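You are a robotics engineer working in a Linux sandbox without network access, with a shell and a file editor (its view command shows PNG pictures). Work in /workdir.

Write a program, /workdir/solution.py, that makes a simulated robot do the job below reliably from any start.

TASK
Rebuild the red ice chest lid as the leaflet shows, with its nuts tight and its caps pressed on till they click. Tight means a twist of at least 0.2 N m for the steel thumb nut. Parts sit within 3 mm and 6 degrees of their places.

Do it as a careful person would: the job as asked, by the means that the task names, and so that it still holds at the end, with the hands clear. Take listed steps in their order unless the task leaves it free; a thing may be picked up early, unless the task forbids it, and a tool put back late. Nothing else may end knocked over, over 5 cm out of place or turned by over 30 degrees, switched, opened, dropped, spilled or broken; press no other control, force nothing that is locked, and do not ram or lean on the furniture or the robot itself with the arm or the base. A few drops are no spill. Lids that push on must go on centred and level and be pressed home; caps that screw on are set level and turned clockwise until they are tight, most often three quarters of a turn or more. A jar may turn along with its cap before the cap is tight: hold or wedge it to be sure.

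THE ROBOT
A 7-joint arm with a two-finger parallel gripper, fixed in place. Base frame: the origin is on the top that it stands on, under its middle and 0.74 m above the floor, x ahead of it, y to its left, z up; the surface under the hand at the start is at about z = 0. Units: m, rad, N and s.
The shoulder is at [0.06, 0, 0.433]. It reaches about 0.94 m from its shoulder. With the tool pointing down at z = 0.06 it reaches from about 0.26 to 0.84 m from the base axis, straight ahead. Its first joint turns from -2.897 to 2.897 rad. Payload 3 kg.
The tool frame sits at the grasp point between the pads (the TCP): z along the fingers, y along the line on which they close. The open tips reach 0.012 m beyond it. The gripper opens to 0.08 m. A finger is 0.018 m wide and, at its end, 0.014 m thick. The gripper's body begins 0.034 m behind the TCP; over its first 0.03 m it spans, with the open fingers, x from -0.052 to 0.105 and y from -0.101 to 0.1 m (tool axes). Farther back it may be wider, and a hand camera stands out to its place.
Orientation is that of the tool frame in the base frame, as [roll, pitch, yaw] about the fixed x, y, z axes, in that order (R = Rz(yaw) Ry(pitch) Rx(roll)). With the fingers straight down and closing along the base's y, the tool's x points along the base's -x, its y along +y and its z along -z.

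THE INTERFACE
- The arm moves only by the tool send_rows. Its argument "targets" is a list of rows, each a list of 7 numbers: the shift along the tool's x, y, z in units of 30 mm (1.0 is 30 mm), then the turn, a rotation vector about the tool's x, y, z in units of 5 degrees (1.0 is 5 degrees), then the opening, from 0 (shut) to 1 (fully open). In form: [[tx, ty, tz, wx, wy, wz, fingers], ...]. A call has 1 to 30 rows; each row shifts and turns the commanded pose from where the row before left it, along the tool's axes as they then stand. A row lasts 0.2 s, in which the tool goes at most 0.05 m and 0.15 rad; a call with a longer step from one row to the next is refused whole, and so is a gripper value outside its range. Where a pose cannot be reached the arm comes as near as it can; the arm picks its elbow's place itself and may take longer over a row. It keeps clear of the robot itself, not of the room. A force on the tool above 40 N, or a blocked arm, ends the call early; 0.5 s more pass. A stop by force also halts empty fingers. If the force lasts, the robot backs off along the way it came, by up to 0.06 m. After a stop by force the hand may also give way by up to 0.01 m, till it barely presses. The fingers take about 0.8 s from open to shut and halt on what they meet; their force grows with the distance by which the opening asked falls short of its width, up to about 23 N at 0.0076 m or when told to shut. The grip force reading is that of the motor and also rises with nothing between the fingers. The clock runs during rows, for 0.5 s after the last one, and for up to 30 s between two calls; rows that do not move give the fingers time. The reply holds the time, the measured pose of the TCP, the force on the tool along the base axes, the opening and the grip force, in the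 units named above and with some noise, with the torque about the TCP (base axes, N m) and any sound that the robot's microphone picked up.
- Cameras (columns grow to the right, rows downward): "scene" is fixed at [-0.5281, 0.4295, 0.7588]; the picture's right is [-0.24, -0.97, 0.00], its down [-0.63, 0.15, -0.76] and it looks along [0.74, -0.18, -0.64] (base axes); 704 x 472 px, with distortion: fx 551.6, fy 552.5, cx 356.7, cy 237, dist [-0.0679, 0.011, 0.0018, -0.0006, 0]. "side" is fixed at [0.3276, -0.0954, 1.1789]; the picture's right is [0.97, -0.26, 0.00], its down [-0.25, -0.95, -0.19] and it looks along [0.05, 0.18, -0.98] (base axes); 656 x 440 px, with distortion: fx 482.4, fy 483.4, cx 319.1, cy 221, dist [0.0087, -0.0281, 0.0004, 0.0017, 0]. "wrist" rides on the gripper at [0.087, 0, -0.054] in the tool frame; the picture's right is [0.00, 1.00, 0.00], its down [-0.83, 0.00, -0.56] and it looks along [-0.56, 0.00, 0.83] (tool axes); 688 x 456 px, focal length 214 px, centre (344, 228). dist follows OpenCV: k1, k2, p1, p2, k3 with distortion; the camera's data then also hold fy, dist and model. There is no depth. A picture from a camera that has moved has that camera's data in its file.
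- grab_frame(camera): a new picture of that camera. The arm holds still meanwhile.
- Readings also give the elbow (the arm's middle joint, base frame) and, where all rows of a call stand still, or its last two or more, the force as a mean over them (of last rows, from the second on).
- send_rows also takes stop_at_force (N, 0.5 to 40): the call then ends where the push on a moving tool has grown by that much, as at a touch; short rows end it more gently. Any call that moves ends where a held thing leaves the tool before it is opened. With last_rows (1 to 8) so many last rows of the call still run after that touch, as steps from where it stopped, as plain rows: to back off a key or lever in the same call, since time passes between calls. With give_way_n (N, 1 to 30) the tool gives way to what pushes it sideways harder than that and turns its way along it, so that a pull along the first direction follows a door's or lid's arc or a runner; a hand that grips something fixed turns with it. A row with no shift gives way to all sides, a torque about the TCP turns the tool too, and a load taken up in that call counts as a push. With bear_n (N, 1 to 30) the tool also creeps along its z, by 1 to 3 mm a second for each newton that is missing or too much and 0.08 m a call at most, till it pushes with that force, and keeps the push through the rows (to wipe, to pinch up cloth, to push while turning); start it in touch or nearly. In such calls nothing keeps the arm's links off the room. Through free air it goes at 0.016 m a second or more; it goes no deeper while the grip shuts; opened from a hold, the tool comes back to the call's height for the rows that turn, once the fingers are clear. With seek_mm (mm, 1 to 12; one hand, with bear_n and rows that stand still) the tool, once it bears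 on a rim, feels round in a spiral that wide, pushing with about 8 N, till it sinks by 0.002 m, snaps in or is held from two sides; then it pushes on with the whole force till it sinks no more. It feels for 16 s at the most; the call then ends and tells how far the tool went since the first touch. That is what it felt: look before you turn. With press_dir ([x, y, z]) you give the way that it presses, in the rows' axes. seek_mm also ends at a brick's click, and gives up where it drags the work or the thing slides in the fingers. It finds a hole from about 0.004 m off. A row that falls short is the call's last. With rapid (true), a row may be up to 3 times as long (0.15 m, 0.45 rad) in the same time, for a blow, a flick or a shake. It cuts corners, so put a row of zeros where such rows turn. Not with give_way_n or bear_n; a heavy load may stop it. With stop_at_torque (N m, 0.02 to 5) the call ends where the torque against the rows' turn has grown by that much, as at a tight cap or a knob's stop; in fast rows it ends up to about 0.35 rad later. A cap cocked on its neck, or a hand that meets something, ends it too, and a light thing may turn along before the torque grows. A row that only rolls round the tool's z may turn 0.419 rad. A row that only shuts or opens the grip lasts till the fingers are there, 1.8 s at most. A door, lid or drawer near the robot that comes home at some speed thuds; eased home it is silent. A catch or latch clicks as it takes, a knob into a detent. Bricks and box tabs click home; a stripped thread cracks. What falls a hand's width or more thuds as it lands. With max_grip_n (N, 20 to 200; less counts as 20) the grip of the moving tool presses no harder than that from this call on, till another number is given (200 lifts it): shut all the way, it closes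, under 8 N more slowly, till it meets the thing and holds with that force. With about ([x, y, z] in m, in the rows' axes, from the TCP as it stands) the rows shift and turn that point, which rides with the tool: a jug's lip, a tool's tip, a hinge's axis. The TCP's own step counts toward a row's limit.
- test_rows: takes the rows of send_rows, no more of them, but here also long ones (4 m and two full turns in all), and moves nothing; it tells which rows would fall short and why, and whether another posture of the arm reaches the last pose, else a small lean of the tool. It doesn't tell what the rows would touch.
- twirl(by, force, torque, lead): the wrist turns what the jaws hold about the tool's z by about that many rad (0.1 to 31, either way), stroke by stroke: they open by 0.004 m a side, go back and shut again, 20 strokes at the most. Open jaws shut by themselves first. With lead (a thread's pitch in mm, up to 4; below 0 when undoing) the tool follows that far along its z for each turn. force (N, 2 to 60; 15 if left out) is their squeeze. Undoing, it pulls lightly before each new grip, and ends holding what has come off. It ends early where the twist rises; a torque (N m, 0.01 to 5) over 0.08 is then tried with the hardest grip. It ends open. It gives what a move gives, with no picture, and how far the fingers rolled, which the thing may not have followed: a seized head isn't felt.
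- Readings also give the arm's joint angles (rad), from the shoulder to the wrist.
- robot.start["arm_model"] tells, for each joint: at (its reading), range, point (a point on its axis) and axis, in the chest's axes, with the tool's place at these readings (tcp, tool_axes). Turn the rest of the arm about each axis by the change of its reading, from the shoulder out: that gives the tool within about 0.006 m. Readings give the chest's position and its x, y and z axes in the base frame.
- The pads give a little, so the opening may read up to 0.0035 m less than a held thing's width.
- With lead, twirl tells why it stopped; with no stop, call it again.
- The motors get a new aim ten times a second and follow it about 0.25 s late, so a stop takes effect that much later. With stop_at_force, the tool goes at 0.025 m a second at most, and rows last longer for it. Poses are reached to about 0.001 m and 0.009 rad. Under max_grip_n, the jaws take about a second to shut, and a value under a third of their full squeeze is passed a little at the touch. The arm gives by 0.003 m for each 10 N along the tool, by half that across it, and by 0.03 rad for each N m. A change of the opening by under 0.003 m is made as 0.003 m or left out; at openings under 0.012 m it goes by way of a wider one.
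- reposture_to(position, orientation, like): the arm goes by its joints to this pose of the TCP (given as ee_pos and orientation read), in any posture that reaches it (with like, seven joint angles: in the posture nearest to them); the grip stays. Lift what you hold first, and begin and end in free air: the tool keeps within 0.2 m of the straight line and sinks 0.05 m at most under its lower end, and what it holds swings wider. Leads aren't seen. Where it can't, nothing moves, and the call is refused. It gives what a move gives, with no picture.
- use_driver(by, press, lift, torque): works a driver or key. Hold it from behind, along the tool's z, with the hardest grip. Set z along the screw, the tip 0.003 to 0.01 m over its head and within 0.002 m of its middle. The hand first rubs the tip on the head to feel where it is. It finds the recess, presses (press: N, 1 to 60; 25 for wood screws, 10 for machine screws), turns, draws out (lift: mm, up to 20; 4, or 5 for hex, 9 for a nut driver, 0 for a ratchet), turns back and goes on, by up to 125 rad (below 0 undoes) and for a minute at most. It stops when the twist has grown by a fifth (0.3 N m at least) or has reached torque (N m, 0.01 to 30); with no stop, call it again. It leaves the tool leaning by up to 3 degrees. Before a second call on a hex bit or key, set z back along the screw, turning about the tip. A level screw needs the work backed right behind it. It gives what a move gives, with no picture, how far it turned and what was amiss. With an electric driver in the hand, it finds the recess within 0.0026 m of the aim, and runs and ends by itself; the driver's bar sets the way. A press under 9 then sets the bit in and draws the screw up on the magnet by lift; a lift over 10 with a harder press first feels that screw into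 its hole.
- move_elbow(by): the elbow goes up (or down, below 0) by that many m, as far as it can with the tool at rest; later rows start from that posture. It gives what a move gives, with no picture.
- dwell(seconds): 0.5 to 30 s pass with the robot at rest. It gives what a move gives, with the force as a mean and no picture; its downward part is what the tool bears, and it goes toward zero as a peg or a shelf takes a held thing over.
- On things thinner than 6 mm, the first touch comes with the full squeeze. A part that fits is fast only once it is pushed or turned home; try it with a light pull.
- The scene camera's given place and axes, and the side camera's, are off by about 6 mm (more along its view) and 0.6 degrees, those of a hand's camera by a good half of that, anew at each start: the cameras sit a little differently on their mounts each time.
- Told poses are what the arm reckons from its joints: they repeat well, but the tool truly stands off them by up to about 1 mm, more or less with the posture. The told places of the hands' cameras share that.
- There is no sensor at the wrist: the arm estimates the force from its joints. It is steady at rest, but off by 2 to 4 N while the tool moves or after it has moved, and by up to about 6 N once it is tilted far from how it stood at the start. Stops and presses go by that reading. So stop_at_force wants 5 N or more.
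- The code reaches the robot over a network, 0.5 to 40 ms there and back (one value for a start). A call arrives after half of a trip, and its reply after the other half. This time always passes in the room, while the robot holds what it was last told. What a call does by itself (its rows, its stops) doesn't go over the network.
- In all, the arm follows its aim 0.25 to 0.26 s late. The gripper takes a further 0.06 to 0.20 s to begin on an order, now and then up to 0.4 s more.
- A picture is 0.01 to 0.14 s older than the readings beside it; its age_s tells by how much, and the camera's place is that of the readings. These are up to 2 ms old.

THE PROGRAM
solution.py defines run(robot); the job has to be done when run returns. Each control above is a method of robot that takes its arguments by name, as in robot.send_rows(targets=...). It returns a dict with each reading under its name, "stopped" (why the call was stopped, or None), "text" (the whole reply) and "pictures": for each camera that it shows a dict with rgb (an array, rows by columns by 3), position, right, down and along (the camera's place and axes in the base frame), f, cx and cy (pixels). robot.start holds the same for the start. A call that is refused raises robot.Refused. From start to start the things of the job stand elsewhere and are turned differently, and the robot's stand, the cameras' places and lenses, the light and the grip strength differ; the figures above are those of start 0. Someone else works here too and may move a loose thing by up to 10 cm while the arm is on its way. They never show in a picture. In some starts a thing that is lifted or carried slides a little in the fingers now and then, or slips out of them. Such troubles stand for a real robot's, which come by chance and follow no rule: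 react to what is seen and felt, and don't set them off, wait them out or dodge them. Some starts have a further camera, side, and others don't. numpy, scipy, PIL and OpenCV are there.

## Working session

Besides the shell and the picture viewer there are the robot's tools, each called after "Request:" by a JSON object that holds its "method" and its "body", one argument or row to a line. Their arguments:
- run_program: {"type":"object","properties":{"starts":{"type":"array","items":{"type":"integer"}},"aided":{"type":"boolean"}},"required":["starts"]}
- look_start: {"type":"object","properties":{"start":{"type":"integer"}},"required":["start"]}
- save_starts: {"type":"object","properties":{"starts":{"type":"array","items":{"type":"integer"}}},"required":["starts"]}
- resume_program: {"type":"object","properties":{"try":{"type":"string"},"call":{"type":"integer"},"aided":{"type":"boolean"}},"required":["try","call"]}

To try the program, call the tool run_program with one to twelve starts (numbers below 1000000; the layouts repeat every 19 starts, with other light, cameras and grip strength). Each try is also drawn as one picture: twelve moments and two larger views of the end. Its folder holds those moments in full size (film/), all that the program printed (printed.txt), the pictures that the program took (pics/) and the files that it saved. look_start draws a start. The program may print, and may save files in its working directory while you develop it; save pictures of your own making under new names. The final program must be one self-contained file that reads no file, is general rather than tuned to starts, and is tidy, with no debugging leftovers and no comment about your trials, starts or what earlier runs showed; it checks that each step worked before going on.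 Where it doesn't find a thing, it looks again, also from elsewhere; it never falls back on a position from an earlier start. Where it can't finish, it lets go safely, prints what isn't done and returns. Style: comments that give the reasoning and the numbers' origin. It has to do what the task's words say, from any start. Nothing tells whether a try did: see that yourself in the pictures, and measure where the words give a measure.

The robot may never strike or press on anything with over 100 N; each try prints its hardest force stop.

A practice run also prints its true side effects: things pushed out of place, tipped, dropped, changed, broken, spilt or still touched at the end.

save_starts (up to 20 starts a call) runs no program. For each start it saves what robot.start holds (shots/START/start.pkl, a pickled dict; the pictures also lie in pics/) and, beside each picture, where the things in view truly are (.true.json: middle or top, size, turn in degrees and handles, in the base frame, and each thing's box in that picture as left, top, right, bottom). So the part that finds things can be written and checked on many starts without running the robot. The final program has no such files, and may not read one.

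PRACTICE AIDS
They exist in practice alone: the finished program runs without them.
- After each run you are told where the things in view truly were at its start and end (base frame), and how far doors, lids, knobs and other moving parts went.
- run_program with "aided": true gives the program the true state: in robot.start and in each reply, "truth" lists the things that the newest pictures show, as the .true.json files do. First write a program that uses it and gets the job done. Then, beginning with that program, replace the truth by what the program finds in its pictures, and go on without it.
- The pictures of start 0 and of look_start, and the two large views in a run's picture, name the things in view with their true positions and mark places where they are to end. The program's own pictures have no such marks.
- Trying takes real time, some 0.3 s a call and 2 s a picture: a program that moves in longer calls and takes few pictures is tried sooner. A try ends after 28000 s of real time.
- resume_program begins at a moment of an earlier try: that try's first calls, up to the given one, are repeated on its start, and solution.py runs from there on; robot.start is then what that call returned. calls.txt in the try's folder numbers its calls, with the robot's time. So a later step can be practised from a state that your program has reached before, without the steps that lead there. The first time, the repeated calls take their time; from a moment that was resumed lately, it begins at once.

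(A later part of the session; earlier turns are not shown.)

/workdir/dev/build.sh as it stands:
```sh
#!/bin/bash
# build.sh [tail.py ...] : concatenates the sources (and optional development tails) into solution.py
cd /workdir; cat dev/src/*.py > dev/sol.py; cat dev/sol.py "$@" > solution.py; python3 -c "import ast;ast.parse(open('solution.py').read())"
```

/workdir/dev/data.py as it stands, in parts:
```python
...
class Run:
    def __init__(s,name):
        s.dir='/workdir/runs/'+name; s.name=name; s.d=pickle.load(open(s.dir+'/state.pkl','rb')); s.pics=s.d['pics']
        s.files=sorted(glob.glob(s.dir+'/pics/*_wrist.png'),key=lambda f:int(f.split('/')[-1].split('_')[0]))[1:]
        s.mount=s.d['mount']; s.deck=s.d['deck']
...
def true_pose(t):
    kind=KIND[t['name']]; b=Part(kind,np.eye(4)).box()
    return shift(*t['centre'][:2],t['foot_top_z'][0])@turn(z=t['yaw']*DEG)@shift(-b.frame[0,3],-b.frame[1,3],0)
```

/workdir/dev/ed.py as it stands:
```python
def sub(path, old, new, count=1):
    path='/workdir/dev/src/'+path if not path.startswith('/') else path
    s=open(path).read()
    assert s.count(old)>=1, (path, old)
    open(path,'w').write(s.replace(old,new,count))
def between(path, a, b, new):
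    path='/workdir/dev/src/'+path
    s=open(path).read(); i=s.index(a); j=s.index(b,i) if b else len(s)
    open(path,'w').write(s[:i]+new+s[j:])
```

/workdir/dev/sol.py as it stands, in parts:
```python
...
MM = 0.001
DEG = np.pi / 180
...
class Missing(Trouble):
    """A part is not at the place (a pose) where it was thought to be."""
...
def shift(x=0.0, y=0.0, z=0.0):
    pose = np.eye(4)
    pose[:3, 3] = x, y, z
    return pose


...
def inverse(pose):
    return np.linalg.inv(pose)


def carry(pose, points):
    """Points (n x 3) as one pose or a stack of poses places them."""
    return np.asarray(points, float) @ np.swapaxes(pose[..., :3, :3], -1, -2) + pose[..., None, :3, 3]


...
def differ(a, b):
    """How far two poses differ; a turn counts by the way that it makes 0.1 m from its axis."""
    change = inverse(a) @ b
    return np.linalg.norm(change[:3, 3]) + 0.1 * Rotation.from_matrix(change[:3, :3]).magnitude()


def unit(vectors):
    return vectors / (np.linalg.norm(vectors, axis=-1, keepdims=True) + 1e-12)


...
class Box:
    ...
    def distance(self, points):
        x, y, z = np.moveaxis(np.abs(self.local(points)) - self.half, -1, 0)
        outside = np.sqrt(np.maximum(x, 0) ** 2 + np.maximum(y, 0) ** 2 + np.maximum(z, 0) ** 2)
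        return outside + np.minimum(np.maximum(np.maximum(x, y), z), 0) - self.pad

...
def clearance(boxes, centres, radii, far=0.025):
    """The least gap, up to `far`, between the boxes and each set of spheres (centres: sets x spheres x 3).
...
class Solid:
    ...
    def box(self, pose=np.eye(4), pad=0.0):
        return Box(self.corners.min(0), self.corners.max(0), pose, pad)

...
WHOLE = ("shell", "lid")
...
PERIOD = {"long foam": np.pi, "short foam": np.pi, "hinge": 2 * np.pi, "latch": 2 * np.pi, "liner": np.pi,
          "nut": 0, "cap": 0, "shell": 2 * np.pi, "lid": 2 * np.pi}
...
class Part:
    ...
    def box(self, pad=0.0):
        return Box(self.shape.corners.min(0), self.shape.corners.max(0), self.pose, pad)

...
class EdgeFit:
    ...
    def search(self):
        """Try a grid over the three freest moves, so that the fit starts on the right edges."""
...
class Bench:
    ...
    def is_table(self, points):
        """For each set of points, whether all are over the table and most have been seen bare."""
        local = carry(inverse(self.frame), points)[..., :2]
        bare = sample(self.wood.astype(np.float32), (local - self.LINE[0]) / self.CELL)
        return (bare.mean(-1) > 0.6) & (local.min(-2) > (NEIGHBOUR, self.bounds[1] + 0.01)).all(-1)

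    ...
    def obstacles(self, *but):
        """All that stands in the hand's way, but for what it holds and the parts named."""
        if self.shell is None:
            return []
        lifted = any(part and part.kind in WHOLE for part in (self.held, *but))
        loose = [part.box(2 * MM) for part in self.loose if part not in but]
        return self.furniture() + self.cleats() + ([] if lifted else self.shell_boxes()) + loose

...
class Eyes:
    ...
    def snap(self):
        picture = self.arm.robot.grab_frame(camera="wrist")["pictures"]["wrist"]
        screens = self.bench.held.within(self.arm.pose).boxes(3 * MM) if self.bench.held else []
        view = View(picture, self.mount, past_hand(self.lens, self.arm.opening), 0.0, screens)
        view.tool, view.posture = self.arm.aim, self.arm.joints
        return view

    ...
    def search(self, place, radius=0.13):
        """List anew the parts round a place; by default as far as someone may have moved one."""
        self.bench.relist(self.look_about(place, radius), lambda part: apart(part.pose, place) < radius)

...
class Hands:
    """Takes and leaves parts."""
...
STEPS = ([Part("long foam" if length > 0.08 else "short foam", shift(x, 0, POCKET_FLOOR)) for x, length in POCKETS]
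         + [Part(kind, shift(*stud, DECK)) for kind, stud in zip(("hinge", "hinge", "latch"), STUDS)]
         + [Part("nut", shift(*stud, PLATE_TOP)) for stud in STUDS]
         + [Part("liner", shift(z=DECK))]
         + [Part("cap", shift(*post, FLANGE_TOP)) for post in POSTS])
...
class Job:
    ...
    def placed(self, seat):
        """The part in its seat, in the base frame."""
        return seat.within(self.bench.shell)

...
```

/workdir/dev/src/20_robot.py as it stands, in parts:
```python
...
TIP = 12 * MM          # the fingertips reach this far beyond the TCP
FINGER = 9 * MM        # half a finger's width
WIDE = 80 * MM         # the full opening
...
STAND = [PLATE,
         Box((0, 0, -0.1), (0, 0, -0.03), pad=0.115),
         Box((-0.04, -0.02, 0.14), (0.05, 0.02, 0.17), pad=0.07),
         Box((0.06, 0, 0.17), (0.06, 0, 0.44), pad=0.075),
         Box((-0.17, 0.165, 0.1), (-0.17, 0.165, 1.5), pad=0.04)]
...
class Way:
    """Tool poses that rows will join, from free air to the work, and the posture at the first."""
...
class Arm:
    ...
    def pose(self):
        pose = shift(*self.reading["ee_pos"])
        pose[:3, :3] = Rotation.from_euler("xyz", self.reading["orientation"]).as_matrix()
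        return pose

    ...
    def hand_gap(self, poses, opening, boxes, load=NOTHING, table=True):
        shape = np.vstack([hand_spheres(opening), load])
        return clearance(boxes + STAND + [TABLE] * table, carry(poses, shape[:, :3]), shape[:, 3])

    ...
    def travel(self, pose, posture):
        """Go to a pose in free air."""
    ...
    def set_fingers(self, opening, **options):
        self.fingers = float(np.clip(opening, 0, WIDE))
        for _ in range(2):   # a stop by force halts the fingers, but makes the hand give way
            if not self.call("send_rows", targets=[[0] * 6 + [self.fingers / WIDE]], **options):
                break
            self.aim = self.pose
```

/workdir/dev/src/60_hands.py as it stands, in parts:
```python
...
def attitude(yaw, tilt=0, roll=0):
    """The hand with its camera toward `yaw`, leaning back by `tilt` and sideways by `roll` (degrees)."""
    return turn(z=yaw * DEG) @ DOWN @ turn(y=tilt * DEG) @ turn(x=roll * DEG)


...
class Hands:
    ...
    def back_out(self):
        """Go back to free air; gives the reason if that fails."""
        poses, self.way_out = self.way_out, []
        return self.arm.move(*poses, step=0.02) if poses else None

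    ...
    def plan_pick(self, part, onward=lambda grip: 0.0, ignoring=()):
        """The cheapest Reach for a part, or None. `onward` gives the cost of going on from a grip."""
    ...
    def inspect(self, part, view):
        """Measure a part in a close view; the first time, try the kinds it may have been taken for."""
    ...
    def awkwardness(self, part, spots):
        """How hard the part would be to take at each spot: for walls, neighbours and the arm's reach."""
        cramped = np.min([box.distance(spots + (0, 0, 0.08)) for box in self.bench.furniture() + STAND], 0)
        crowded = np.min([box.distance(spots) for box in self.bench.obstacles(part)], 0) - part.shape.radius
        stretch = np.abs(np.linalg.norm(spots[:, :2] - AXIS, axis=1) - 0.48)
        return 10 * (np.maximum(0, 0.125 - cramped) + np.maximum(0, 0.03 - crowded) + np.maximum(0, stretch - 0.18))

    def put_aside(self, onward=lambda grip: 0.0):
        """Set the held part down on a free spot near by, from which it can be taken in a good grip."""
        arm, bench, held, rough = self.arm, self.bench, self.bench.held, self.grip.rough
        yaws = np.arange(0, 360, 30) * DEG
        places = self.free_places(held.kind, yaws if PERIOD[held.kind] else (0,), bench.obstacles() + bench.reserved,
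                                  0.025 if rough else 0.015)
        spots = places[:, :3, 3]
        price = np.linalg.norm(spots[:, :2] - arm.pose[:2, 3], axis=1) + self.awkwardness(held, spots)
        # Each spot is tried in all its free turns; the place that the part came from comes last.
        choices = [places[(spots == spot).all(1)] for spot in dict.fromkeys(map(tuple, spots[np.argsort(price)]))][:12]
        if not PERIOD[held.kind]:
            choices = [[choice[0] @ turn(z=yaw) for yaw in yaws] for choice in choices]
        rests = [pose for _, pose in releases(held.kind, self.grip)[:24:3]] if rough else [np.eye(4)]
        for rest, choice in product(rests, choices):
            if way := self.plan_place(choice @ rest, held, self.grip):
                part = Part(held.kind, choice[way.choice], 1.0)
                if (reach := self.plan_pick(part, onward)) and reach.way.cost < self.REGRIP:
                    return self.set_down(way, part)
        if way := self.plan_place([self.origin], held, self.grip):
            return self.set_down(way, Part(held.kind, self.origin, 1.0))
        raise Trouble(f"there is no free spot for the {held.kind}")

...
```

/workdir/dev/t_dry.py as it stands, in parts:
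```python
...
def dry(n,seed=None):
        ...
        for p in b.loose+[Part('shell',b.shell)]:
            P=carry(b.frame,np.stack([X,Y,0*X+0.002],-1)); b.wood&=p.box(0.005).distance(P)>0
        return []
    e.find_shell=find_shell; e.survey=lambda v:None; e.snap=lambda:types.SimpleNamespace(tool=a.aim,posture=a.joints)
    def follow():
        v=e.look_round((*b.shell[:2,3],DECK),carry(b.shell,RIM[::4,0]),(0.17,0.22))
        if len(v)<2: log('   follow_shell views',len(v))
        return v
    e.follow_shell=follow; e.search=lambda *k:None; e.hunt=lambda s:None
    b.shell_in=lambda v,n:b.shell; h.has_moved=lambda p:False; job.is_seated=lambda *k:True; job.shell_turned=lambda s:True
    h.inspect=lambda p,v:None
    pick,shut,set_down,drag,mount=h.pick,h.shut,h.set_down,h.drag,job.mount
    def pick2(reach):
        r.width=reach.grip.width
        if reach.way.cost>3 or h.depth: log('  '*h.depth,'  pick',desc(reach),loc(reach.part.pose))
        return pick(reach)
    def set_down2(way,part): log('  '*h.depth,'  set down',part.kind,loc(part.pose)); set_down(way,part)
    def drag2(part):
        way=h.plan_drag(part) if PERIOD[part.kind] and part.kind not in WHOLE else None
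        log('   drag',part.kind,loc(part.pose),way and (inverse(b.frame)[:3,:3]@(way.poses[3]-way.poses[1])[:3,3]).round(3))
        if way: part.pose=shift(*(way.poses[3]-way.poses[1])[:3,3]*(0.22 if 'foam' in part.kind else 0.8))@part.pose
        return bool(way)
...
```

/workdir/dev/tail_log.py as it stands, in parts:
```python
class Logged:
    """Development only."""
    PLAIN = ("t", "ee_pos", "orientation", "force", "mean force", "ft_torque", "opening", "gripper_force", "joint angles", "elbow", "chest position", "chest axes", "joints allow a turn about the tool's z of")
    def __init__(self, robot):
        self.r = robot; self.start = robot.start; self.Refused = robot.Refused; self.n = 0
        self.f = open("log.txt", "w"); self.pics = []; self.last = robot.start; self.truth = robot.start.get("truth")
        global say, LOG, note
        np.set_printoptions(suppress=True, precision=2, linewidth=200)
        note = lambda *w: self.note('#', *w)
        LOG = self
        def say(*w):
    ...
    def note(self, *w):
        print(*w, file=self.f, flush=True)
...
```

```bash
cd /workdir/dev; python3 - <<'EOF'
from ed import sub, between
H='60_hands.py'
between(H,'@cache\ndef touches_for','@dataclass(eq=False)\nclass Reach','''def touches_at(spots):
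    """Poses in which the shut fingers stand on one of the spots, the first being the best; and their prices."""
    leans = [(0, 0), (20, 0), (-15, 0), (35, 0), *product((0, 15), (-32, -26, -15, 15, 26, 32))]
    poses, prices = [], []
    for (rank, spot), yaw, (tilt, roll) in product(enumerate(spots), range(0, 360, 10), leans):
        hand = attitude(yaw, tilt, roll)
        lowest = np.array([-FINGER * np.sign(hand[2, 0].round(3)), -14 * MM * np.sign(hand[2, 1].round(3)), TIP])
        poses.append(shift(*spot) @ hand @ shift(*-lowest))
        prices.append(rank / 10 + (abs(tilt) + abs(roll)) / 30)
    return np.array(poses), np.array(prices)


# Where the fingertips can stand on a hard part to drag it (mm).
TOPS = {"hinge": [(0, 4, 8), (0, -7, 8), (-17, 0, 8), (17, 0, 8), (-18, 22, 12), (18, 22, 12)],
        "latch": [(0, -5, 8), (0, 7, 8), (-18, -14, 8), (18, -14, 8)],
        "liner": [(0, 0, 31), (-80, 0, 14.6), (80, 0, 14.6)]}


''')
between(H,'    def plan_drag',None,'''    def stands(self, spots, boxes):
        """The dozen best pairs of poses that bring the shut fingers down on one of the spots."""
        touches, prices = touches_at(spots)
        gaps = self.arm.hand_gap(touches, 0, boxes, table=False)
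        prices = prices + 100 * np.maximum(0, 8 * MM - gaps)
        order = [k for k in np.argsort(prices) if gaps[k] > 0][:200]
        ways = np.array([[touch @ shift(z=-self.HOVER), touch] for touch in touches[order]]).reshape(-1, 2, 4, 4)
        costs = self.arm.postures(ways, 0, boxes)[1] + prices[order]
        return ways[[k for k in np.argsort(costs)[:12] if np.isfinite(costs[k])]]

    def plan_drag(self, part):
        """The Way by which the shut fingers slide a part toward a handier spot, or None.

        Hard parts follow fingertips that stand on them. Foam clings to the table and is pushed from behind.
        """
        boxes, body = self.bench.obstacles(part), part.spheres
        moves = np.array([(far * np.cos(angle), far * np.sin(angle), 0)
                          for far, angle in product((0.03, 0.06, 0.09), np.arange(0, 360, 15) * DEG)])
        # On its way the part must come no closer to anything than it is now, or than 5 mm.
        swept = body[:, :3] + np.linspace(0, moves, 9, axis=1)[:, :, None]
        gaps = clearance(boxes + STAND, swept, body[:, 3])
        moves = moves[(gaps.min(1) > min(gaps[0, 0], 5 * MM) - 0.5 * MM) & self.bench.is_table(swept[:, -1])]
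        price = self.awkwardness(part, part.pose[:3, 3] + moves) + np.linalg.norm(moves, axis=1)
        on_top = part.kind in TOPS
        ways, fallback = self.stands(carry(part.pose, np.array(TOPS[part.kind]) * MM), boxes) if on_top else None, None
        for move in moves[np.argsort(price)[:24]]:
            if not on_top:
                line = part.pose[:3, 3] + (0, 0, 6 * MM) - np.arange(0, 0.08, 1 * MM)[:, None] * unit(move)
                ways = self.stands(line[part.box().distance(line) > 12 * MM][:12:5], boxes + [part.box()])
            if len(ways):
                paths = np.array([[hover, touch, shift(*move / 2) @ touch, shift(*move) @ touch, shift(*move) @ hover]
                                  for hover, touch in ways])
                postures, costs = self.arm.postures(paths, 0, boxes)
                best = np.argmin(costs + np.arange(len(costs)) / 10)
                if np.isfinite(costs[best]):
                    way = Way(costs[best], paths[best], postures[best])
                    if self.plan_pick(Part(part.kind, shift(*move) @ part.pose), ignoring=[part]):
                        return way
                    fallback = fallback or way
        return fallback

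    def drag(self, part):
        """Slide a flat part that cannot be gripped where it lies; gives whether there was a way to.

        The fingertips go 2 mm lower than their spot, which on a hard part presses with about 5 N.
        """
        arm, before = self.arm, part.pose
        way = self.plan_drag(part) if PERIOD[part.kind] and part.kind not in WHOLE and not part.awry else None
        if way is None:
            return False
        arm.set_fingers(0)
        arm.travel(way.poses[0], way.posture)
        self.inspect(part, self.eyes.snap())
        if differ(part.pose, before) > 0.02:
            return True
        hover, touch, middle, end, _ = shift(*part.pose[:3, 3] - before[:3, 3]) @ way.poses
        self.way_out, above = [hover], shift(z=4 * MM) @ touch
        if arm.move(above @ shift(z=-0.03)) or arm.move(above, stop_at_force=8):
            arm.vain.append(touch)
            raise Missing(f"the fingers did not get down to the {part.kind}", part.pose)
        arm.move(shift(z=-2 * MM) @ touch, step=0.002)
        arm.move(shift(z=-2 * MM) @ end, step=0.005, stop_at_force=15)
        self.way_out = [shift(*(0, 0, 6 * MM) + 3 * MM * unit((touch - end)[:3, 3])) @ arm.aim, arm.aim @ shift(z=-self.HOVER)]
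        self.back_out()
        arm.set_fingers(WIDE)
        self.eyes.search(shift(*(middle - touch)[:3, 3]) @ part.pose, 0.09)
        return True
''')
EOF
bash build.sh; sed -i "s/(0.22 if 'foam' in part.kind else 0.8)/0.9/" t_dry.py; export OMP_NUM_THREADS=1 OPENBLAS_NUM_THREADS=1; (timeout 570 python3 t_dry.py 0 9 10 11 12 1 > /tmp/dry_a.txt 2>&1 & timeout 570 python3 t_dry.py 15 16 5 2 13 > /tmp/dry_b.txt 2>&1; wait); cat /tmp/dry_a.txt /tmp/dry_b.txt
```

```text
[   0s] layout 0
[   8s]    pick long foam r=0.45 cost=5.0 price=3.5 lean=20 span=73/41 q3=0.5 q5=0.3 q6=0.3 (-0.026, 0.171, 80)
[  16s]    pick long foam r=0.53 cost=5.3 price=3.8 lean=20 span=73/41 q3=0.3 q5=0.2 q6=0.6 (0.147, 0.181, 79)
[  55s] DONE 0 276
[  55s] layout 9
[  62s]      pick nut r=0.13 cost=3.5 price=2.1 lean=43 span=24/24 q3=0.2 q5=0.2 q6=0.6 (-0.050, -0.170, 5)
[  63s]      set down nut (0.150, -0.205, 0)
[  64s]    pick long foam r=0.44 cost=5.3 price=4.8 lean=15 span=45/41 q3=0.1 q5=-0.0 q6=-0.3 (-0.038, 0.166, 87)
[  66s]   !! there is no free spot for the long foam; trying again
[  66s]   !! there is no free spot for the long foam; trying again
[  67s]   !! there is no free spot for the long foam; trying again
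[  67s]   !! there is no free spot for the long foam; trying again
[  67s]   !! there is no free spot for the long foam; trying again
[  67s]   !! there is no free spot for the long foam; trying again
[  68s]   !! there is no free spot for the long foam; trying again
[  68s]   !! there is no free spot for the long foam; trying again
[  68s]   !! there is no free spot for the long foam; trying again
[  69s]   !! there is no free spot for the long foam; trying again
[  69s] FAILED 9 there is no free spot for the long foam ['long foam', 'short foam', 'short foam', 'long foam', 'hinge', 'hinge', 'latch', 'nut', 'nut', 'nut', 'liner', 'cap', 'cap', 'cap', 'cap']
[  69s] layout 10
[  94s]    drag long foam (0.287, 0.292, 174) [-0.03  0.01  0.  ]
[ 101s]    drag long foam (0.264, 0.306, 174) None
[ 101s]   !! no long foam can be reached; trying again
[ 106s]    drag long foam (0.264, 0.306, 174) None
[ 106s]   !! no long foam can be reached; trying again
[ 112s]    drag long foam (0.264, 0.306, 174) None
[ 112s]   !! no long foam can be reached; trying again
[ 117s]    drag long foam (0.264, 0.306, 174) None
[ 117s]   !! no long foam can be reached; trying again
[ 122s]    drag long foam (0.264, 0.306, 174) None
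[ 122s]   !! no long foam can be reached; trying again
[ 126s]    drag long foam (0.264, 0.306, 174) None
[ 126s]   !! no long foam can be reached; trying again
[ 132s]    drag long foam (0.264, 0.306, 174) None
[ 132s]   !! no long foam can be reached; trying again
[ 137s]    drag long foam (0.264, 0.306, 174) None
[ 137s]   !! no long foam can be reached; trying again
[ 142s]    drag long foam (0.264, 0.306, 174) None
[ 142s]   !! no long foam can be reached; trying again
[ 147s]    drag long foam (0.264, 0.306, 174) None
[ 147s]   !! no long foam can be reached; trying again
[ 147s] FAILED 10 no long foam can be reached ['long foam', 'hinge', 'hinge', 'latch', 'nut', 'nut', 'nut', 'liner', 'cap', 'cap', 'cap', 'cap']
[ 147s] layout 11
[ 158s]    pick long foam r=0.49 cost=5.2 price=4.8 lean=15 span=45/41 q3=0.4 q5=0.1 q6=-0.1 (-0.035, 0.181, 89)
[ 158s]   !! there is no free spot for the long foam; trying again
[ 158s]   !! there is no free spot for the long foam; trying again
[ 159s]   !! there is no free spot for the long foam; trying again
[ 159s]   !! there is no free spot for the long foam; trying again
[ 159s]   !! there is no free spot for the long foam; trying again
[ 159s]   !! there is no free spot for the long foam; trying again
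[ 160s]   !! there is no free spot for the long foam; trying again
[ 160s]   !! there is no free spot for the long foam; trying again
[ 160s]   !! there is no free spot for the long foam; trying again
[ 161s]   !! there is no free spot for the long foam; trying again
[ 161s] FAILED 11 there is no free spot for the long foam ['long foam', 'hinge', 'hinge', 'latch', 'nut', 'nut', 'nut', 'liner', 'cap', 'cap', 'cap', 'cap']
[ 161s] layout 12
[ 166s]      pick cap r=0.17 cost=4.3 price=2.6 lean=49 span=18/18 q3=0.4 q5=0.3 q6=0.7 (-0.031, -0.139, -9)
[ 167s]      set down cap (0.150, -0.205, 0)
[ 195s] DONE 12 296
[ 195s] layout 1
[ 202s]    pick long foam r=0.59 cost=6.1 price=5.2 lean=15 span=45/41 q3=-0.3 q5=-0.1 q6=0.1 (-0.050, 0.195, 80)
[ 203s]   !! there is no free spot for the long foam; trying again
[ 203s]   !! there is no free spot for the long foam; trying again
[ 203s]   !! there is no free spot for the long foam; trying again
[ 203s]   !! there is no free spot for the long foam; trying again
[ 204s]   !! there is no free spot for the long foam; trying again
[ 204s]   !! there is no free spot for the long foam; trying again
[ 204s]   !! there is no free spot for the long foam; trying again
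[ 204s]   !! there is no free spot for the long foam; trying again
[ 204s]   !! there is no free spot for the long foam; trying again
[ 205s]   !! there is no free spot for the long foam; trying again
[ 205s] FAILED 1 there is no free spot for the long foam ['long foam', 'hinge', 'hinge', 'latch', 'nut', 'nut', 'nut', 'liner', 'cap', 'cap', 'cap', 'cap']
[   0s] layout 15
[   6s]    pick long foam r=0.55 cost=5.1 price=4.5 lean=10 span=43/41 q3=0.2 q5=0.1 q6=0.2 (0.094, 0.151, 89)
[   7s]   !! there is no free spot for the long foam; trying again
[   7s]   !! there is no free spot for the long foam; trying again
[   8s]   !! there is no free spot for the long foam; trying again
[   8s]   !! there is no free spot for the long foam; trying again
[   8s]   !! there is no free spot for the long foam; trying again
[   9s]   !! there is no free spot for the long foam; trying again
[   9s]   !! there is no free spot for the long foam; trying again
[   9s]   !! there is no free spot for the long foam; trying again
[  10s]   !! there is no free spot for the long foam; trying again
[  10s]   !! there is no free spot for the long foam; trying again
[  10s] FAILED 15 there is no free spot for the long foam ['long foam', 'short foam', 'short foam', 'long foam', 'hinge', 'hinge', 'latch', 'nut', 'nut', 'nut', 'liner', 'cap', 'cap', 'cap', 'cap']
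[  10s] layout 16
[  26s]    pick long foam r=0.48 cost=3.1 price=2.3 lean=0 span=73/41 q3=0.0 q5=0.0 q6=0.2 (0.039, 0.179, 72)
[  32s]    pick latch r=0.70 cost=4.8 price=3.2 lean=30 span=48/48 q3=-0.0 q5=1.4 q6=0.4 (0.326, 0.246, -93)
[  63s] DONE 16 279
[  63s] layout 5
[  66s]    # site [0.42 0.16] 89.99999999999999
[  70s]      pick cap r=0.51 cost=0.1 price=0.0 lean=0 span=18/18 q3=-0.0 q5=-0.0 q6=0.3 (0.337, 0.193, 49)
[  72s]      set down cap (0.270, 0.065, 60)
[  72s]      pick nut r=0.38 cost=0.0 price=0.0 lean=0 span=24/24 q3=-0.0 q5=-0.0 q6=0.0 (0.316, 0.032, -116)
[  72s]      set down nut (0.330, -0.115, -150)
[  81s]      pick long foam r=0.37 cost=0.5 price=0.0 lean=0 span=41/41 q3=-0.0 q5=0.0 q6=0.0 (-0.038, 0.146, 103)
[  81s]      set down long foam (0.360, -0.205, 0)
[  83s]      pick long foam r=0.41 cost=7.3 price=6.4 lean=10 span=57/41 q3=0.1 q5=-0.0 q6=-0.3 (0.080, 0.186, 86)
[  83s]   !! there is no free spot for the long foam; trying again
[  84s]   !! there is no free spot for the long foam; trying again
[  84s]   !! there is no free spot for the long foam; trying again
[  84s]   !! there is no free spot for the long foam; trying again
[  85s]   !! there is no free spot for the long foam; trying again
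[  85s]   !! there is no free spot for the long foam; trying again
[  85s]   !! there is no free spot for the long foam; trying again
[  86s]   !! there is no free spot for the long foam; trying again
[  86s]   !! there is no free spot for the long foam; trying again
[  87s]   !! there is no free spot for the long foam; trying again
[  87s] FAILED 5 there is no free spot for the long foam ['long foam', 'short foam', 'short foam', 'long foam', 'hinge', 'hinge', 'latch', 'nut', 'nut', 'nut', 'liner', 'cap', 'cap', 'cap', 'cap']
[  87s] layout 2
[ 104s]    drag hinge (0.286, 0.360, -170) [ 0.02 -0.09  0.  ]
[ 105s]    pick hinge r=0.80 cost=3.8 price=2.8 lean=43 span=50/50 q3=-0.1 q5=1.1 q6=0.9 (0.307, 0.282, -170)
[ 131s] DONE 2 268
[ 131s] layout 13
[ 136s]    pick long foam r=0.49 cost=3.2 price=2.0 lean=0 span=73/41 q3=-0.0 q5=0.0 q6=0.2 (-0.019, 0.173, 78)
[ 143s]    pick long foam r=0.58 cost=3.2 price=2.0 lean=0 span=73/41 q3=0.0 q5=0.0 q6=0.4 (0.112, 0.175, 77)
[ 149s]    drag hinge (0.305, 0.317, 103) [ 0.04 -0.04  0.  ]
[ 151s]    pick hinge r=0.83 cost=7.1 price=5.6 lean=30 span=54/44 q3=0.3 q5=0.3 q6=0.5 (0.343, 0.279, 103)
[ 154s]    pick latch r=0.82 cost=3.3 price=1.8 lean=30 span=52/52 q3=-0.4 q5=-0.2 q6=0.5 (0.435, 0.109, -115)
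[ 174s] DONE 13 282
```

```bash
cd /workdir/dev; python3 - <<'EOF'
from ed import sub, between
H='60_hands.py'
sub(H,'0.025 if rough else 0.015','0.024 if rough else 0.015')
sub(H,'''# Where the fingertips can stand on a hard part to drag it (mm).
TOPS = {"hinge"''','''# Where the fingertips can stand on a part to drag it (mm).
TOPS = {"long foam": [(0, 0, 30.5), (0, -25, 30.5), (0, 25, 30.5)], "short foam": [(0, 0, 30.5)],
        "hinge"''')
between(H,'    def plan_drag','    def drag','''    def strokes(self, part, moves, boxes):
        """Ways to set the shut fingers to a part, each with a stroke and the move that this should make.

        Hard parts follow fingertips that stand on them. Foam clings to the table as it does to the
        tips, and follows only part of the way: it is better pushed from behind.
        """
        soft = "foam" in part.kind
        for move in moves if soft else ():
            line = part.pose[:3, 3] + (0, 0, 6 * MM) - np.arange(0, 0.09, 1 * MM)[:, None] * unit(move)
            yield self.stands(line[part.box().distance(line) > 12 * MM][:15:7], boxes + [part.box()]), move, move
        ways = self.stands(carry(part.pose, np.array(TOPS[part.kind]) * MM), boxes)
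        for move in moves:
            yield ways, move * (1 + soft), move

    def plan_drag(self, part):
        """The Way by which the shut fingers slide a part to where it can be taken, or toward there; or None."""
        boxes, body = self.bench.obstacles(part), part.spheres
        moves = np.array([(far * np.cos(angle), far * np.sin(angle), 0)
                          for far, angle in product((0.03, 0.06, 0.09), np.arange(0, 360, 15) * DEG)])
        # On its way the part must come no closer to anything than it is now, or than 5 mm.
        swept = body[:, :3] + np.linspace(0, moves, 9, axis=1)[:, :, None]
        gaps = clearance(boxes + STAND, swept, body[:, 3])
        moves = moves[(gaps.min(1) > min(gaps[0, 0], 5 * MM) - 0.5 * MM) & self.bench.is_table(swept[:, -1])]
        price = self.awkwardness(part, part.pose[:3, 3] + moves) + np.linalg.norm(moves, axis=1)
        fallback, now = None, self.awkwardness(part, part.pose[None, :3, 3])
        for ways, stroke, move in self.strokes(part, moves[np.argsort(price)[:20]], boxes):
            paths = np.array([[hover, touch, shift(*stroke / 2) @ touch, shift(*stroke) @ touch, shift(*stroke) @ hover]
                              for hover, touch in ways]).reshape(-1, 5, 4, 4)
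            postures, costs = self.arm.postures(paths, 0, boxes)
            if np.isfinite(costs).any():
                best = np.argmin(costs + np.arange(len(costs)) / 10)
                way = Way(costs[best], paths[best], postures[best])
                if self.plan_pick(Part(part.kind, shift(*move) @ part.pose), ignoring=[part]):
                    return way
                if fallback is None and self.awkwardness(part, part.pose[None, :3, 3] + move) < now:
                    fallback = way
        return fallback

''')
sub(H,'''if PERIOD[part.kind] and part.kind not in WHOLE and not part.awry else None''','''if part.kind in TOPS and not part.awry else None''')
sub(H,'''which on a hard part presses with about 5 N''','''which on top of a part presses with about 5 N''')
EOF
bash build.sh; python3 - <<'EOF'
s=open('t_dry.py').read()
s=s.replace("(way.poses[3]-way.poses[1])[:3,3]*0.9)","(way.poses[3]-way.poses[1])[:3,3]*(0.22 if 'foam' in part.kind and way.poses[1][2,3]>0.035 else 0.9))")
s=s.replace("e.hunt=lambda s:None","e.hunt=lambda s:s.merit==1 and b.loose.append(s)")
s=s.replace(".round(3))\n        if way:",".round(3),way and way.poses[1][2,3].round(3))\n        if way:")
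open('t_dry.py','w').write(s)
EOF
export OMP_NUM_THREADS=1 OPENBLAS_NUM_THREADS=1; (timeout 570 python3 t_dry.py 9 10 11 1 > /tmp/dry_a.txt 2>&1 & timeout 570 python3 t_dry.py 15 5 6 > /tmp/dry_b.txt 2>&1; wait); cat /tmp/dry_a.txt /tmp/dry_b.txt
```

```text
[   0s] layout 9
[   5s]      pick nut r=0.13 cost=3.5 price=2.1 lean=43 span=24/24 q3=0.2 q5=0.2 q6=0.6 (-0.050, -0.170, 5)
[   6s]      set down nut (0.150, -0.205, 0)
[   7s]    pick long foam r=0.44 cost=5.3 price=4.8 lean=15 span=45/41 q3=0.1 q5=-0.0 q6=-0.3 (-0.038, 0.166, 87)
[   9s]    set down long foam (0.390, 0.065, 60)
[  17s]    pick long foam r=0.50 cost=6.5 price=5.5 lean=20 span=46/41 q3=0.5 q5=0.1 q6=-0.2 (0.088, 0.176, 93)
[  18s]    set down long foam (0.390, 0.065, 90)
[  25s]    pick latch r=0.71 cost=3.0 price=1.5 lean=0 span=48/48 q3=0.4 q5=-0.5 q6=0.8 (0.401, 0.194, 67)
[  52s] DONE 9 331
[  52s] layout 10
[  70s]    drag long foam (0.287, 0.292, 174) [ 0.05 -0.03  0.  ] 0.042
[  77s]    drag long foam (0.298, 0.285, 174) [-0.03 -0.12  0.  ] 0.042
[ 108s] DONE 10 280
[ 108s] layout 11
[ 118s]    pick long foam r=0.49 cost=5.2 price=4.8 lean=15 span=45/41 q3=0.4 q5=0.1 q6=-0.1 (-0.035, 0.181, 89)
[ 118s]    set down long foam (0.240, -0.115, 0)
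[ 137s] DONE 11 285
[ 137s] layout 1
[ 144s]    pick long foam r=0.59 cost=6.1 price=5.2 lean=15 span=45/41 q3=-0.3 q5=-0.1 q6=0.1 (-0.050, 0.195, 80)
[ 145s]    set down long foam (0.330, 0.065, 120)
[ 155s]    pick nut r=0.20 cost=5.9 price=3.2 lean=0 span=64/24 q3=0.1 q5=-2.4 q6=0.1 (0.237, -0.084, -55)
[ 157s]    pick nut r=0.13 cost=10.9 price=2.1 lean=43 span=24/24 q3=-0.1 q5=-0.2 q6=0.6 (0.218, -0.195, -73)
[ 159s]    set down nut (0.030, -0.205, -60)
[ 171s] DONE 1 302
[   0s] layout 15
[   5s]    pick long foam r=0.55 cost=5.1 price=4.5 lean=10 span=43/41 q3=0.2 q5=0.1 q6=0.2 (0.094, 0.151, 89)
[   5s]    set down long foam (0.090, -0.205, 90)
[  12s]    pick short foam r=0.82 cost=5.4 price=5.0 lean=20 span=46/41 q3=0.1 q5=0.0 q6=0.4 (0.331, 0.293, -129)
[  13s]    set down short foam (0.330, -0.115, 150)
[  15s]    pick long foam r=0.48 cost=6.1 price=5.0 lean=20 span=46/41 q3=0.5 q5=0.1 q6=-0.2 (-0.047, 0.176, 96)
[  17s]    set down long foam (0.000, -0.205, 90)
[  45s] DONE 15 305
[  45s] layout 5
[  47s]    # site [0.42 0.16] 89.99999999999999
[  51s]      pick cap r=0.51 cost=0.1 price=0.0 lean=0 span=18/18 q3=-0.0 q5=-0.0 q6=0.3 (0.337, 0.193, 49)
[  53s]      set down cap (0.270, 0.065, 60)
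[  54s]      pick nut r=0.38 cost=0.0 price=0.0 lean=0 span=24/24 q3=-0.0 q5=-0.0 q6=0.0 (0.316, 0.032, -116)
[  54s]      set down nut (0.330, -0.115, -150)
[  62s]      pick long foam r=0.37 cost=0.5 price=0.0 lean=0 span=41/41 q3=-0.0 q5=0.0 q6=0.0 (-0.038, 0.146, 103)
[  62s]      set down long foam (0.360, -0.205, 0)
[  63s]      pick long foam r=0.41 cost=7.3 price=6.4 lean=10 span=57/41 q3=0.1 q5=-0.0 q6=-0.3 (0.080, 0.186, 86)
[  64s]      set down long foam (0.480, -0.175, 0)
[  64s]    pick shell r=0.22 cost=4.5 price=1.8 lean=30 span=16/16 q3=0.1 q5=0.1 q6=0.5 (0.000, 0.000, 0)
[  65s]    set down shell (0.420, 0.155, 90)
[  83s]    pick nut r=0.12 cost=10.7 price=2.1 lean=43 span=24/24 q3=-0.1 q5=-0.1 q6=0.6 (0.151, -0.177, -42)
[  84s]    set down nut (0.330, -0.145, -60)
[ 102s]    set down lid (0.026, 0.026, 0)
[ 103s]    push [26. 26.  9.]
[ 103s] DONE 5 374
[ 103s] layout 6
[ 107s]    # site [ 0.45 -0.11] -90.00000000000001
[ 110s]      pick cap r=0.29 cost=0.6 price=0.0 lean=0 span=18/18 q3=0.0 q5=0.0 q6=-0.2 (0.325, -0.030, -145)
[ 110s]      set down cap (0.390, 0.095, -150)
[ 111s]      pick nut r=0.29 cost=0.5 price=0.0 lean=0 span=24/24 q3=0.0 q5=0.0 q6=-0.2 (0.369, -0.121, 34)
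[ 111s]      set down nut (0.390, -0.325, 0)
[ 112s]    set down shell (0.450, -0.115, -90)
[ 129s]    pick nut r=0.18 cost=10.3 price=2.1 lean=43 span=24/24 q3=-0.0 q5=-0.0 q6=0.8 (0.210, -0.067, 82)
[ 130s]    set down nut (0.270, 0.095, 90)
[ 141s]    set down lid (-0.016, 0.016, 0)
[ 141s]    push [-16.  16.   9.]
[ 141s] DONE 6 361
```

```bash
cd /workdir/dev; cat > tail_run.py <<'EOF'


_run, _init, _mount, _recover = run, Job.__init__, Job.mount, Job.recover
def run(robot):
    import pickle, time, traceback
    robot = Logged(robot)
    troubles = []
    def dump(job):
        b = job.bench
        return dict(n=robot.n, pic=len(robot.pics), frame=b.frame, nest=b.nest, shell=b.shell, leaflet=b.leaflet, wood=np.packbits(b.wood), bounds=b.bounds,
                    loose=[(p.kind, p.pose.copy(), p.merit) for p in b.loose], mounted=[STEPS.index(p) for p in b.mounted],
                    held=b.held and (b.held.kind, b.held.pose), strays=[(p.kind, p.pose) for p in b.strays],
                    reading={a: job.arm.reading[a] for a in ("ee_pos", "orientation", "opening", "joint angles")})
    def init(self, r):
        _init(self, r); robot.job = self
    def recover(self, trouble):
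        troubles.append(dict(dump(self), why=str(trouble)))
        _recover(self, trouble)
    def mount(self, seat):
        note("=====", seat.kind, "cpu", round(time.process_time()))
        _mount(self, seat)
        for t in robot.truth or []:
            c = carry(inverse(self.placed(seat).pose), [t["centre"]])[0]
            if np.linalg.norm(c) < 0.03 and seat.kind.split()[0] in t["name"]: note("TRUTH", t["name"], c / MM, t["yaw"], t["tilt"], t["foot_top_z"])
    _pick = Hands.pick
    def pick(self, reach):
        g = reach.grip
        note("pick", reach.part.kind, "at", (inverse(self.bench.frame) @ reach.part.pose)[:3, 3] / MM, "cost", round(float(reach.way.cost), 1), "price", round(float(g.price), 1), "lean", round(np.arccos(-reach.way.poses[-1][2, 2]) / DEG), "rough" * g.rough, "awry" * bool(reach.part.awry))
        return _pick(self, reach)
    Job.__init__, Job.mount, Job.recover, Hands.pick = init, mount, recover, pick
    try:
        _run(robot)
    except Exception:
        note(traceback.format_exc()); raise
    finally:
        job = robot.job
        pickle.dump(dict(pics=robot.pics, mount=job.eyes.mount, shell=job.bench.shell, deck=job.eyes.deck_colour, lens=job.eyes.lens.pose, troubles=troubles, end=dump(job)), open("state.pkl", "wb"))
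EOF
bash build.sh dev/tail_log.py dev/tail_run.py
```

```text
(no output)
```

Request:
{"method": "run_program", "body": {
  "starts": [3,2,9],
  "aided": true
}}

```text
start 3: the program ran to its end; ended at 1373 s after 909 calls; force stops 3, the hardest at 47 N; side effects: none; picture: runs/023_start3/film.png
truly, at the start (base frame, m): long foam block middle [0.361, 0.505, 0.015], turned 166.0 degrees; short foam block middle [-0.207, 0.418, 0.015], turned 98.0 degrees; short foam block middle [0.158, 0.445, 0.015], turned -108.0 degrees; long foam block middle [0.051, 0.436, 0.015], turned -43.0 degrees; lid liner middle [-0.284, 0.2, 0.016], turned 84.0 degrees; hinge leaf middle [0.333, 0.248, 0.006], turned 52.0 degrees; hinge leaf middle [0.46, 0.208, 0.006], turned 23.0 degrees; latch catch middle [0.247, 0.262, 0.008], turned -131.0 degrees; steel thumb nut middle [0.222, 0.079, 0.009], turned -166.0 degrees; steel thumb nut middle [0.316, 0.394, 0.009], turned 149.0 degrees; steel thumb nut middle [0.252, 0.35, 0.009], turned 161.0 degrees; press cap middle [0.187, 0.358, 0.009], turned 121.0 degrees; press cap middle [0.355, 0.164, 0.009], turned -69.0 degrees; press cap middle [0.278, 0.479, 0.009], turned -4.0 degrees; press cap middle [0.304, 0.072, 0.009], turned 111.0 degrees; lid leaflet middle [0.007, 0.596, 0.133], turned 0.0 degrees
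truly, at the end (base frame, m): long foam block middle [-0.08, 0.26, 0.023], turned -180.0 degrees; short foam block middle [-0.021, 0.26, 0.023], turned 0.0 degrees; short foam block middle [0.038, 0.259, 0.023], turned 179.0 degrees; long foam block middle [0.097, 0.258, 0.023], turned 0.0 degrees; lid liner middle [0.008, 0.259, 0.042], turned -180.0 degrees; hinge leaf middle [0.094, 0.344, 0.032], turned 0.0 degrees; hinge leaf middle [-0.076, 0.344, 0.032], turned 0.0 degrees; latch catch middle [0.009, 0.172, 0.034], turned 0.0 degrees; steel thumb nut middle [0.009, 0.182, 0.043], turned 159.0 degrees; steel thumb nut middle [-0.076, 0.336, 0.043], turned -156.0 degrees; steel thumb nut middle [0.094, 0.336, 0.043], turned 179.0 degrees; press cap middle [-0.12, 0.227, 0.039], turned -165.0 degrees; press cap middle [0.138, 0.228, 0.04], turned 19.0 degrees; press cap middle [-0.12, 0.291, 0.039], turned 70.0 degrees; press cap middle [0.138, 0.291, 0.039], turned -70.0 degrees; lid shell middle [0.009, 0.259, 0.022], turned 0.0 degrees
the fingers closed to 0 mm on the cap; trying again
the fingers did not get down beside the lid; trying again
the fingers did not get down beside the lid; trying again
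the lid does not lie in its nest; trying again
the lid does not lie in its nest; trying again
Stopped, because the lid does not lie in its nest. Not done: the lid back in its nest.

start 2: the program ran to its end; ended at 1554 s after 887 calls; force stops 0; side effects: none; picture: runs/023_start2/film.png
truly, at the start (base frame, m): long foam block middle [0.608, -0.007, 0.015], turned 45.0 degrees; short foam block middle [0.433, 0.163, 0.015], turned 77.0 degrees; short foam block middle [0.721, -0.149, 0.015], turned 100.0 degrees; long foam block middle [0.532, 0.089, 0.015], turned 68.0 degrees; lid liner middle [0.289, 0.189, 0.016], turned 46.0 degrees; hinge leaf middle [0.687, -0.307, 0.006], turned -47.0 degrees; hinge leaf middle [0.89, -0.026, 0.006], turned 145.0 degrees; latch catch middle [0.649, -0.215, 0.008], turned -1.0 degrees; steel thumb nut middle [0.539, -0.269, 0.009], turned 46.0 degrees; steel thumb nut middle [0.595, -0.167, 0.009], turned 129.0 degrees; steel thumb nut middle [0.674, -0.059, 0.009], turned -19.0 degrees; press cap middle [0.448, -0.31, 0.009], turned -110.0 degrees; press cap middle [0.48, -0.462, 0.009], turned -103.0 degrees; press cap middle [0.74, -0.346, 0.009], turned 51.0 degrees; press cap middle [0.427, -0.248, 0.009], turned -48.0 degrees; lid shell middle [0.438, -0.071, 0.022], turned -45.0 degrees
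truly, at the end (base frame, m): long foam block middle [0.378, -0.007, 0.023], turned 135.0 degrees; short foam block middle [0.419, -0.049, 0.023], turned 134.0 degrees; short foam block middle [0.459, -0.092, 0.023], turned 134.0 degrees; long foam block middle [0.5, -0.134, 0.023], turned 134.0 degrees; lid liner middle [0.438, -0.072, 0.042], turned -46.0 degrees; hinge leaf middle [0.442, 0.049, 0.032], turned -47.0 degrees; hinge leaf middle [0.559, -0.074, 0.032], turned -47.0 degrees; latch catch middle [0.375, -0.131, 0.034], turned -46.0 degrees; steel thumb nut middle [0.435, 0.044, 0.043], turned 76.0 degrees; steel thumb nut middle [0.553, -0.079, 0.043], turned 109.0 degrees; steel thumb nut middle [0.383, -0.124, 0.043], turned -60.0 degrees; press cap middle [0.563, -0.145, 0.039], turned 73.0 degrees; press cap middle [0.326, 0.0, 0.039], turned 30.0 degrees; press cap middle [0.505, -0.186, 0.039], turned 49.0 degrees; press cap middle [0.372, 0.045, 0.04], turned -5.0 degrees; lid shell middle [0.438, -0.071, 0.022], turned -46.0 degrees
the arm was stopped on its way: stopped in row 8: the held thing left the tool; the commanded pose is now the measured one; trying again
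the fingers closed to 0 mm on the hinge; trying again
the hinge is not where it was seen; trying again
the nut slipped out of the fingers; trying again
the cap slipped out of the fingers; trying again
the cap did not go into its seat; trying again
The lid is rebuilt.

start 9: the program ran to its end; ended at 1354 s after 926 calls; force stops 1, the hardest at 40 N; side effects: none; picture: runs/023_start9/film.png
truly, at the start (base frame, m): long foam block middle [0.298, 0.436, 0.015], turned 93.0 degrees; short foam block middle [0.057, 0.437, 0.015], turned 87.0 degrees; short foam block middle [0.406, 0.419, 0.015], turned 96.0 degrees; long foam block middle [0.172, 0.426, 0.015], turned 87.0 degrees; lid liner middle [-0.071, 0.311, 0.016], turned 91.0 degrees; hinge leaf middle [0.481, 0.125, 0.006], turned 86.0 degrees; hinge leaf middle [0.525, 0.509, 0.006], turned -14.0 degrees; latch catch middle [0.621, 0.45, 0.008], turned 67.0 degrees; steel thumb nut middle [0.16, 0.09, 0.009], turned 5.0 degrees; steel thumb nut middle [0.411, 0.288, 0.009], turned 2.0 degrees; steel thumb nut middle [0.399, 0.178, 0.009], turned 156.0 degrees; press cap middle [0.453, 0.278, 0.009], turned -56.0 degrees; press cap middle [0.5, 0.429, 0.009], turned 29.0 degrees; press cap middle [0.384, 0.119, 0.009], turned 149.0 degrees; press cap middle [0.504, 0.306, 0.009], turned -48.0 degrees; lid leaflet middle [0.168, 0.577, 0.133], turned 0.0 degrees
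truly, at the end (base frame, m): long foam block middle [0.299, 0.257, 0.023], turned 178.0 degrees; short foam block middle [0.182, 0.261, 0.023], turned -1.0 degrees; short foam block middle [0.24, 0.259, 0.023], turned 179.0 degrees; long foam block middle [0.123, 0.262, 0.023], turned -1.0 degrees; lid liner middle [0.211, 0.26, 0.042], turned 179.0 degrees; hinge leaf middle [0.298, 0.343, 0.032], turned -2.0 degrees; hinge leaf middle [0.128, 0.348, 0.032], turned -1.0 degrees; latch catch middle [0.208, 0.172, 0.034], turned -2.0 degrees; steel thumb nut middle [0.209, 0.183, 0.043], turned 11.0 degrees; steel thumb nut middle [0.127, 0.339, 0.043], turned 25.0 degrees; steel thumb nut middle [0.297, 0.335, 0.043], turned 162.0 degrees; press cap middle [0.082, 0.295, 0.039], turned 6.0 degrees; press cap middle [0.081, 0.231, 0.039], turned -108.0 degrees; press cap middle [0.34, 0.289, 0.039], turned 156.0 degrees; press cap middle [0.338, 0.225, 0.039], turned -50.0 degrees; lid shell middle [0.21, 0.26, 0.022], turned -1.0 degrees
a move with the nut was stopped: out of reach; trying again
The lid is rebuilt.
```

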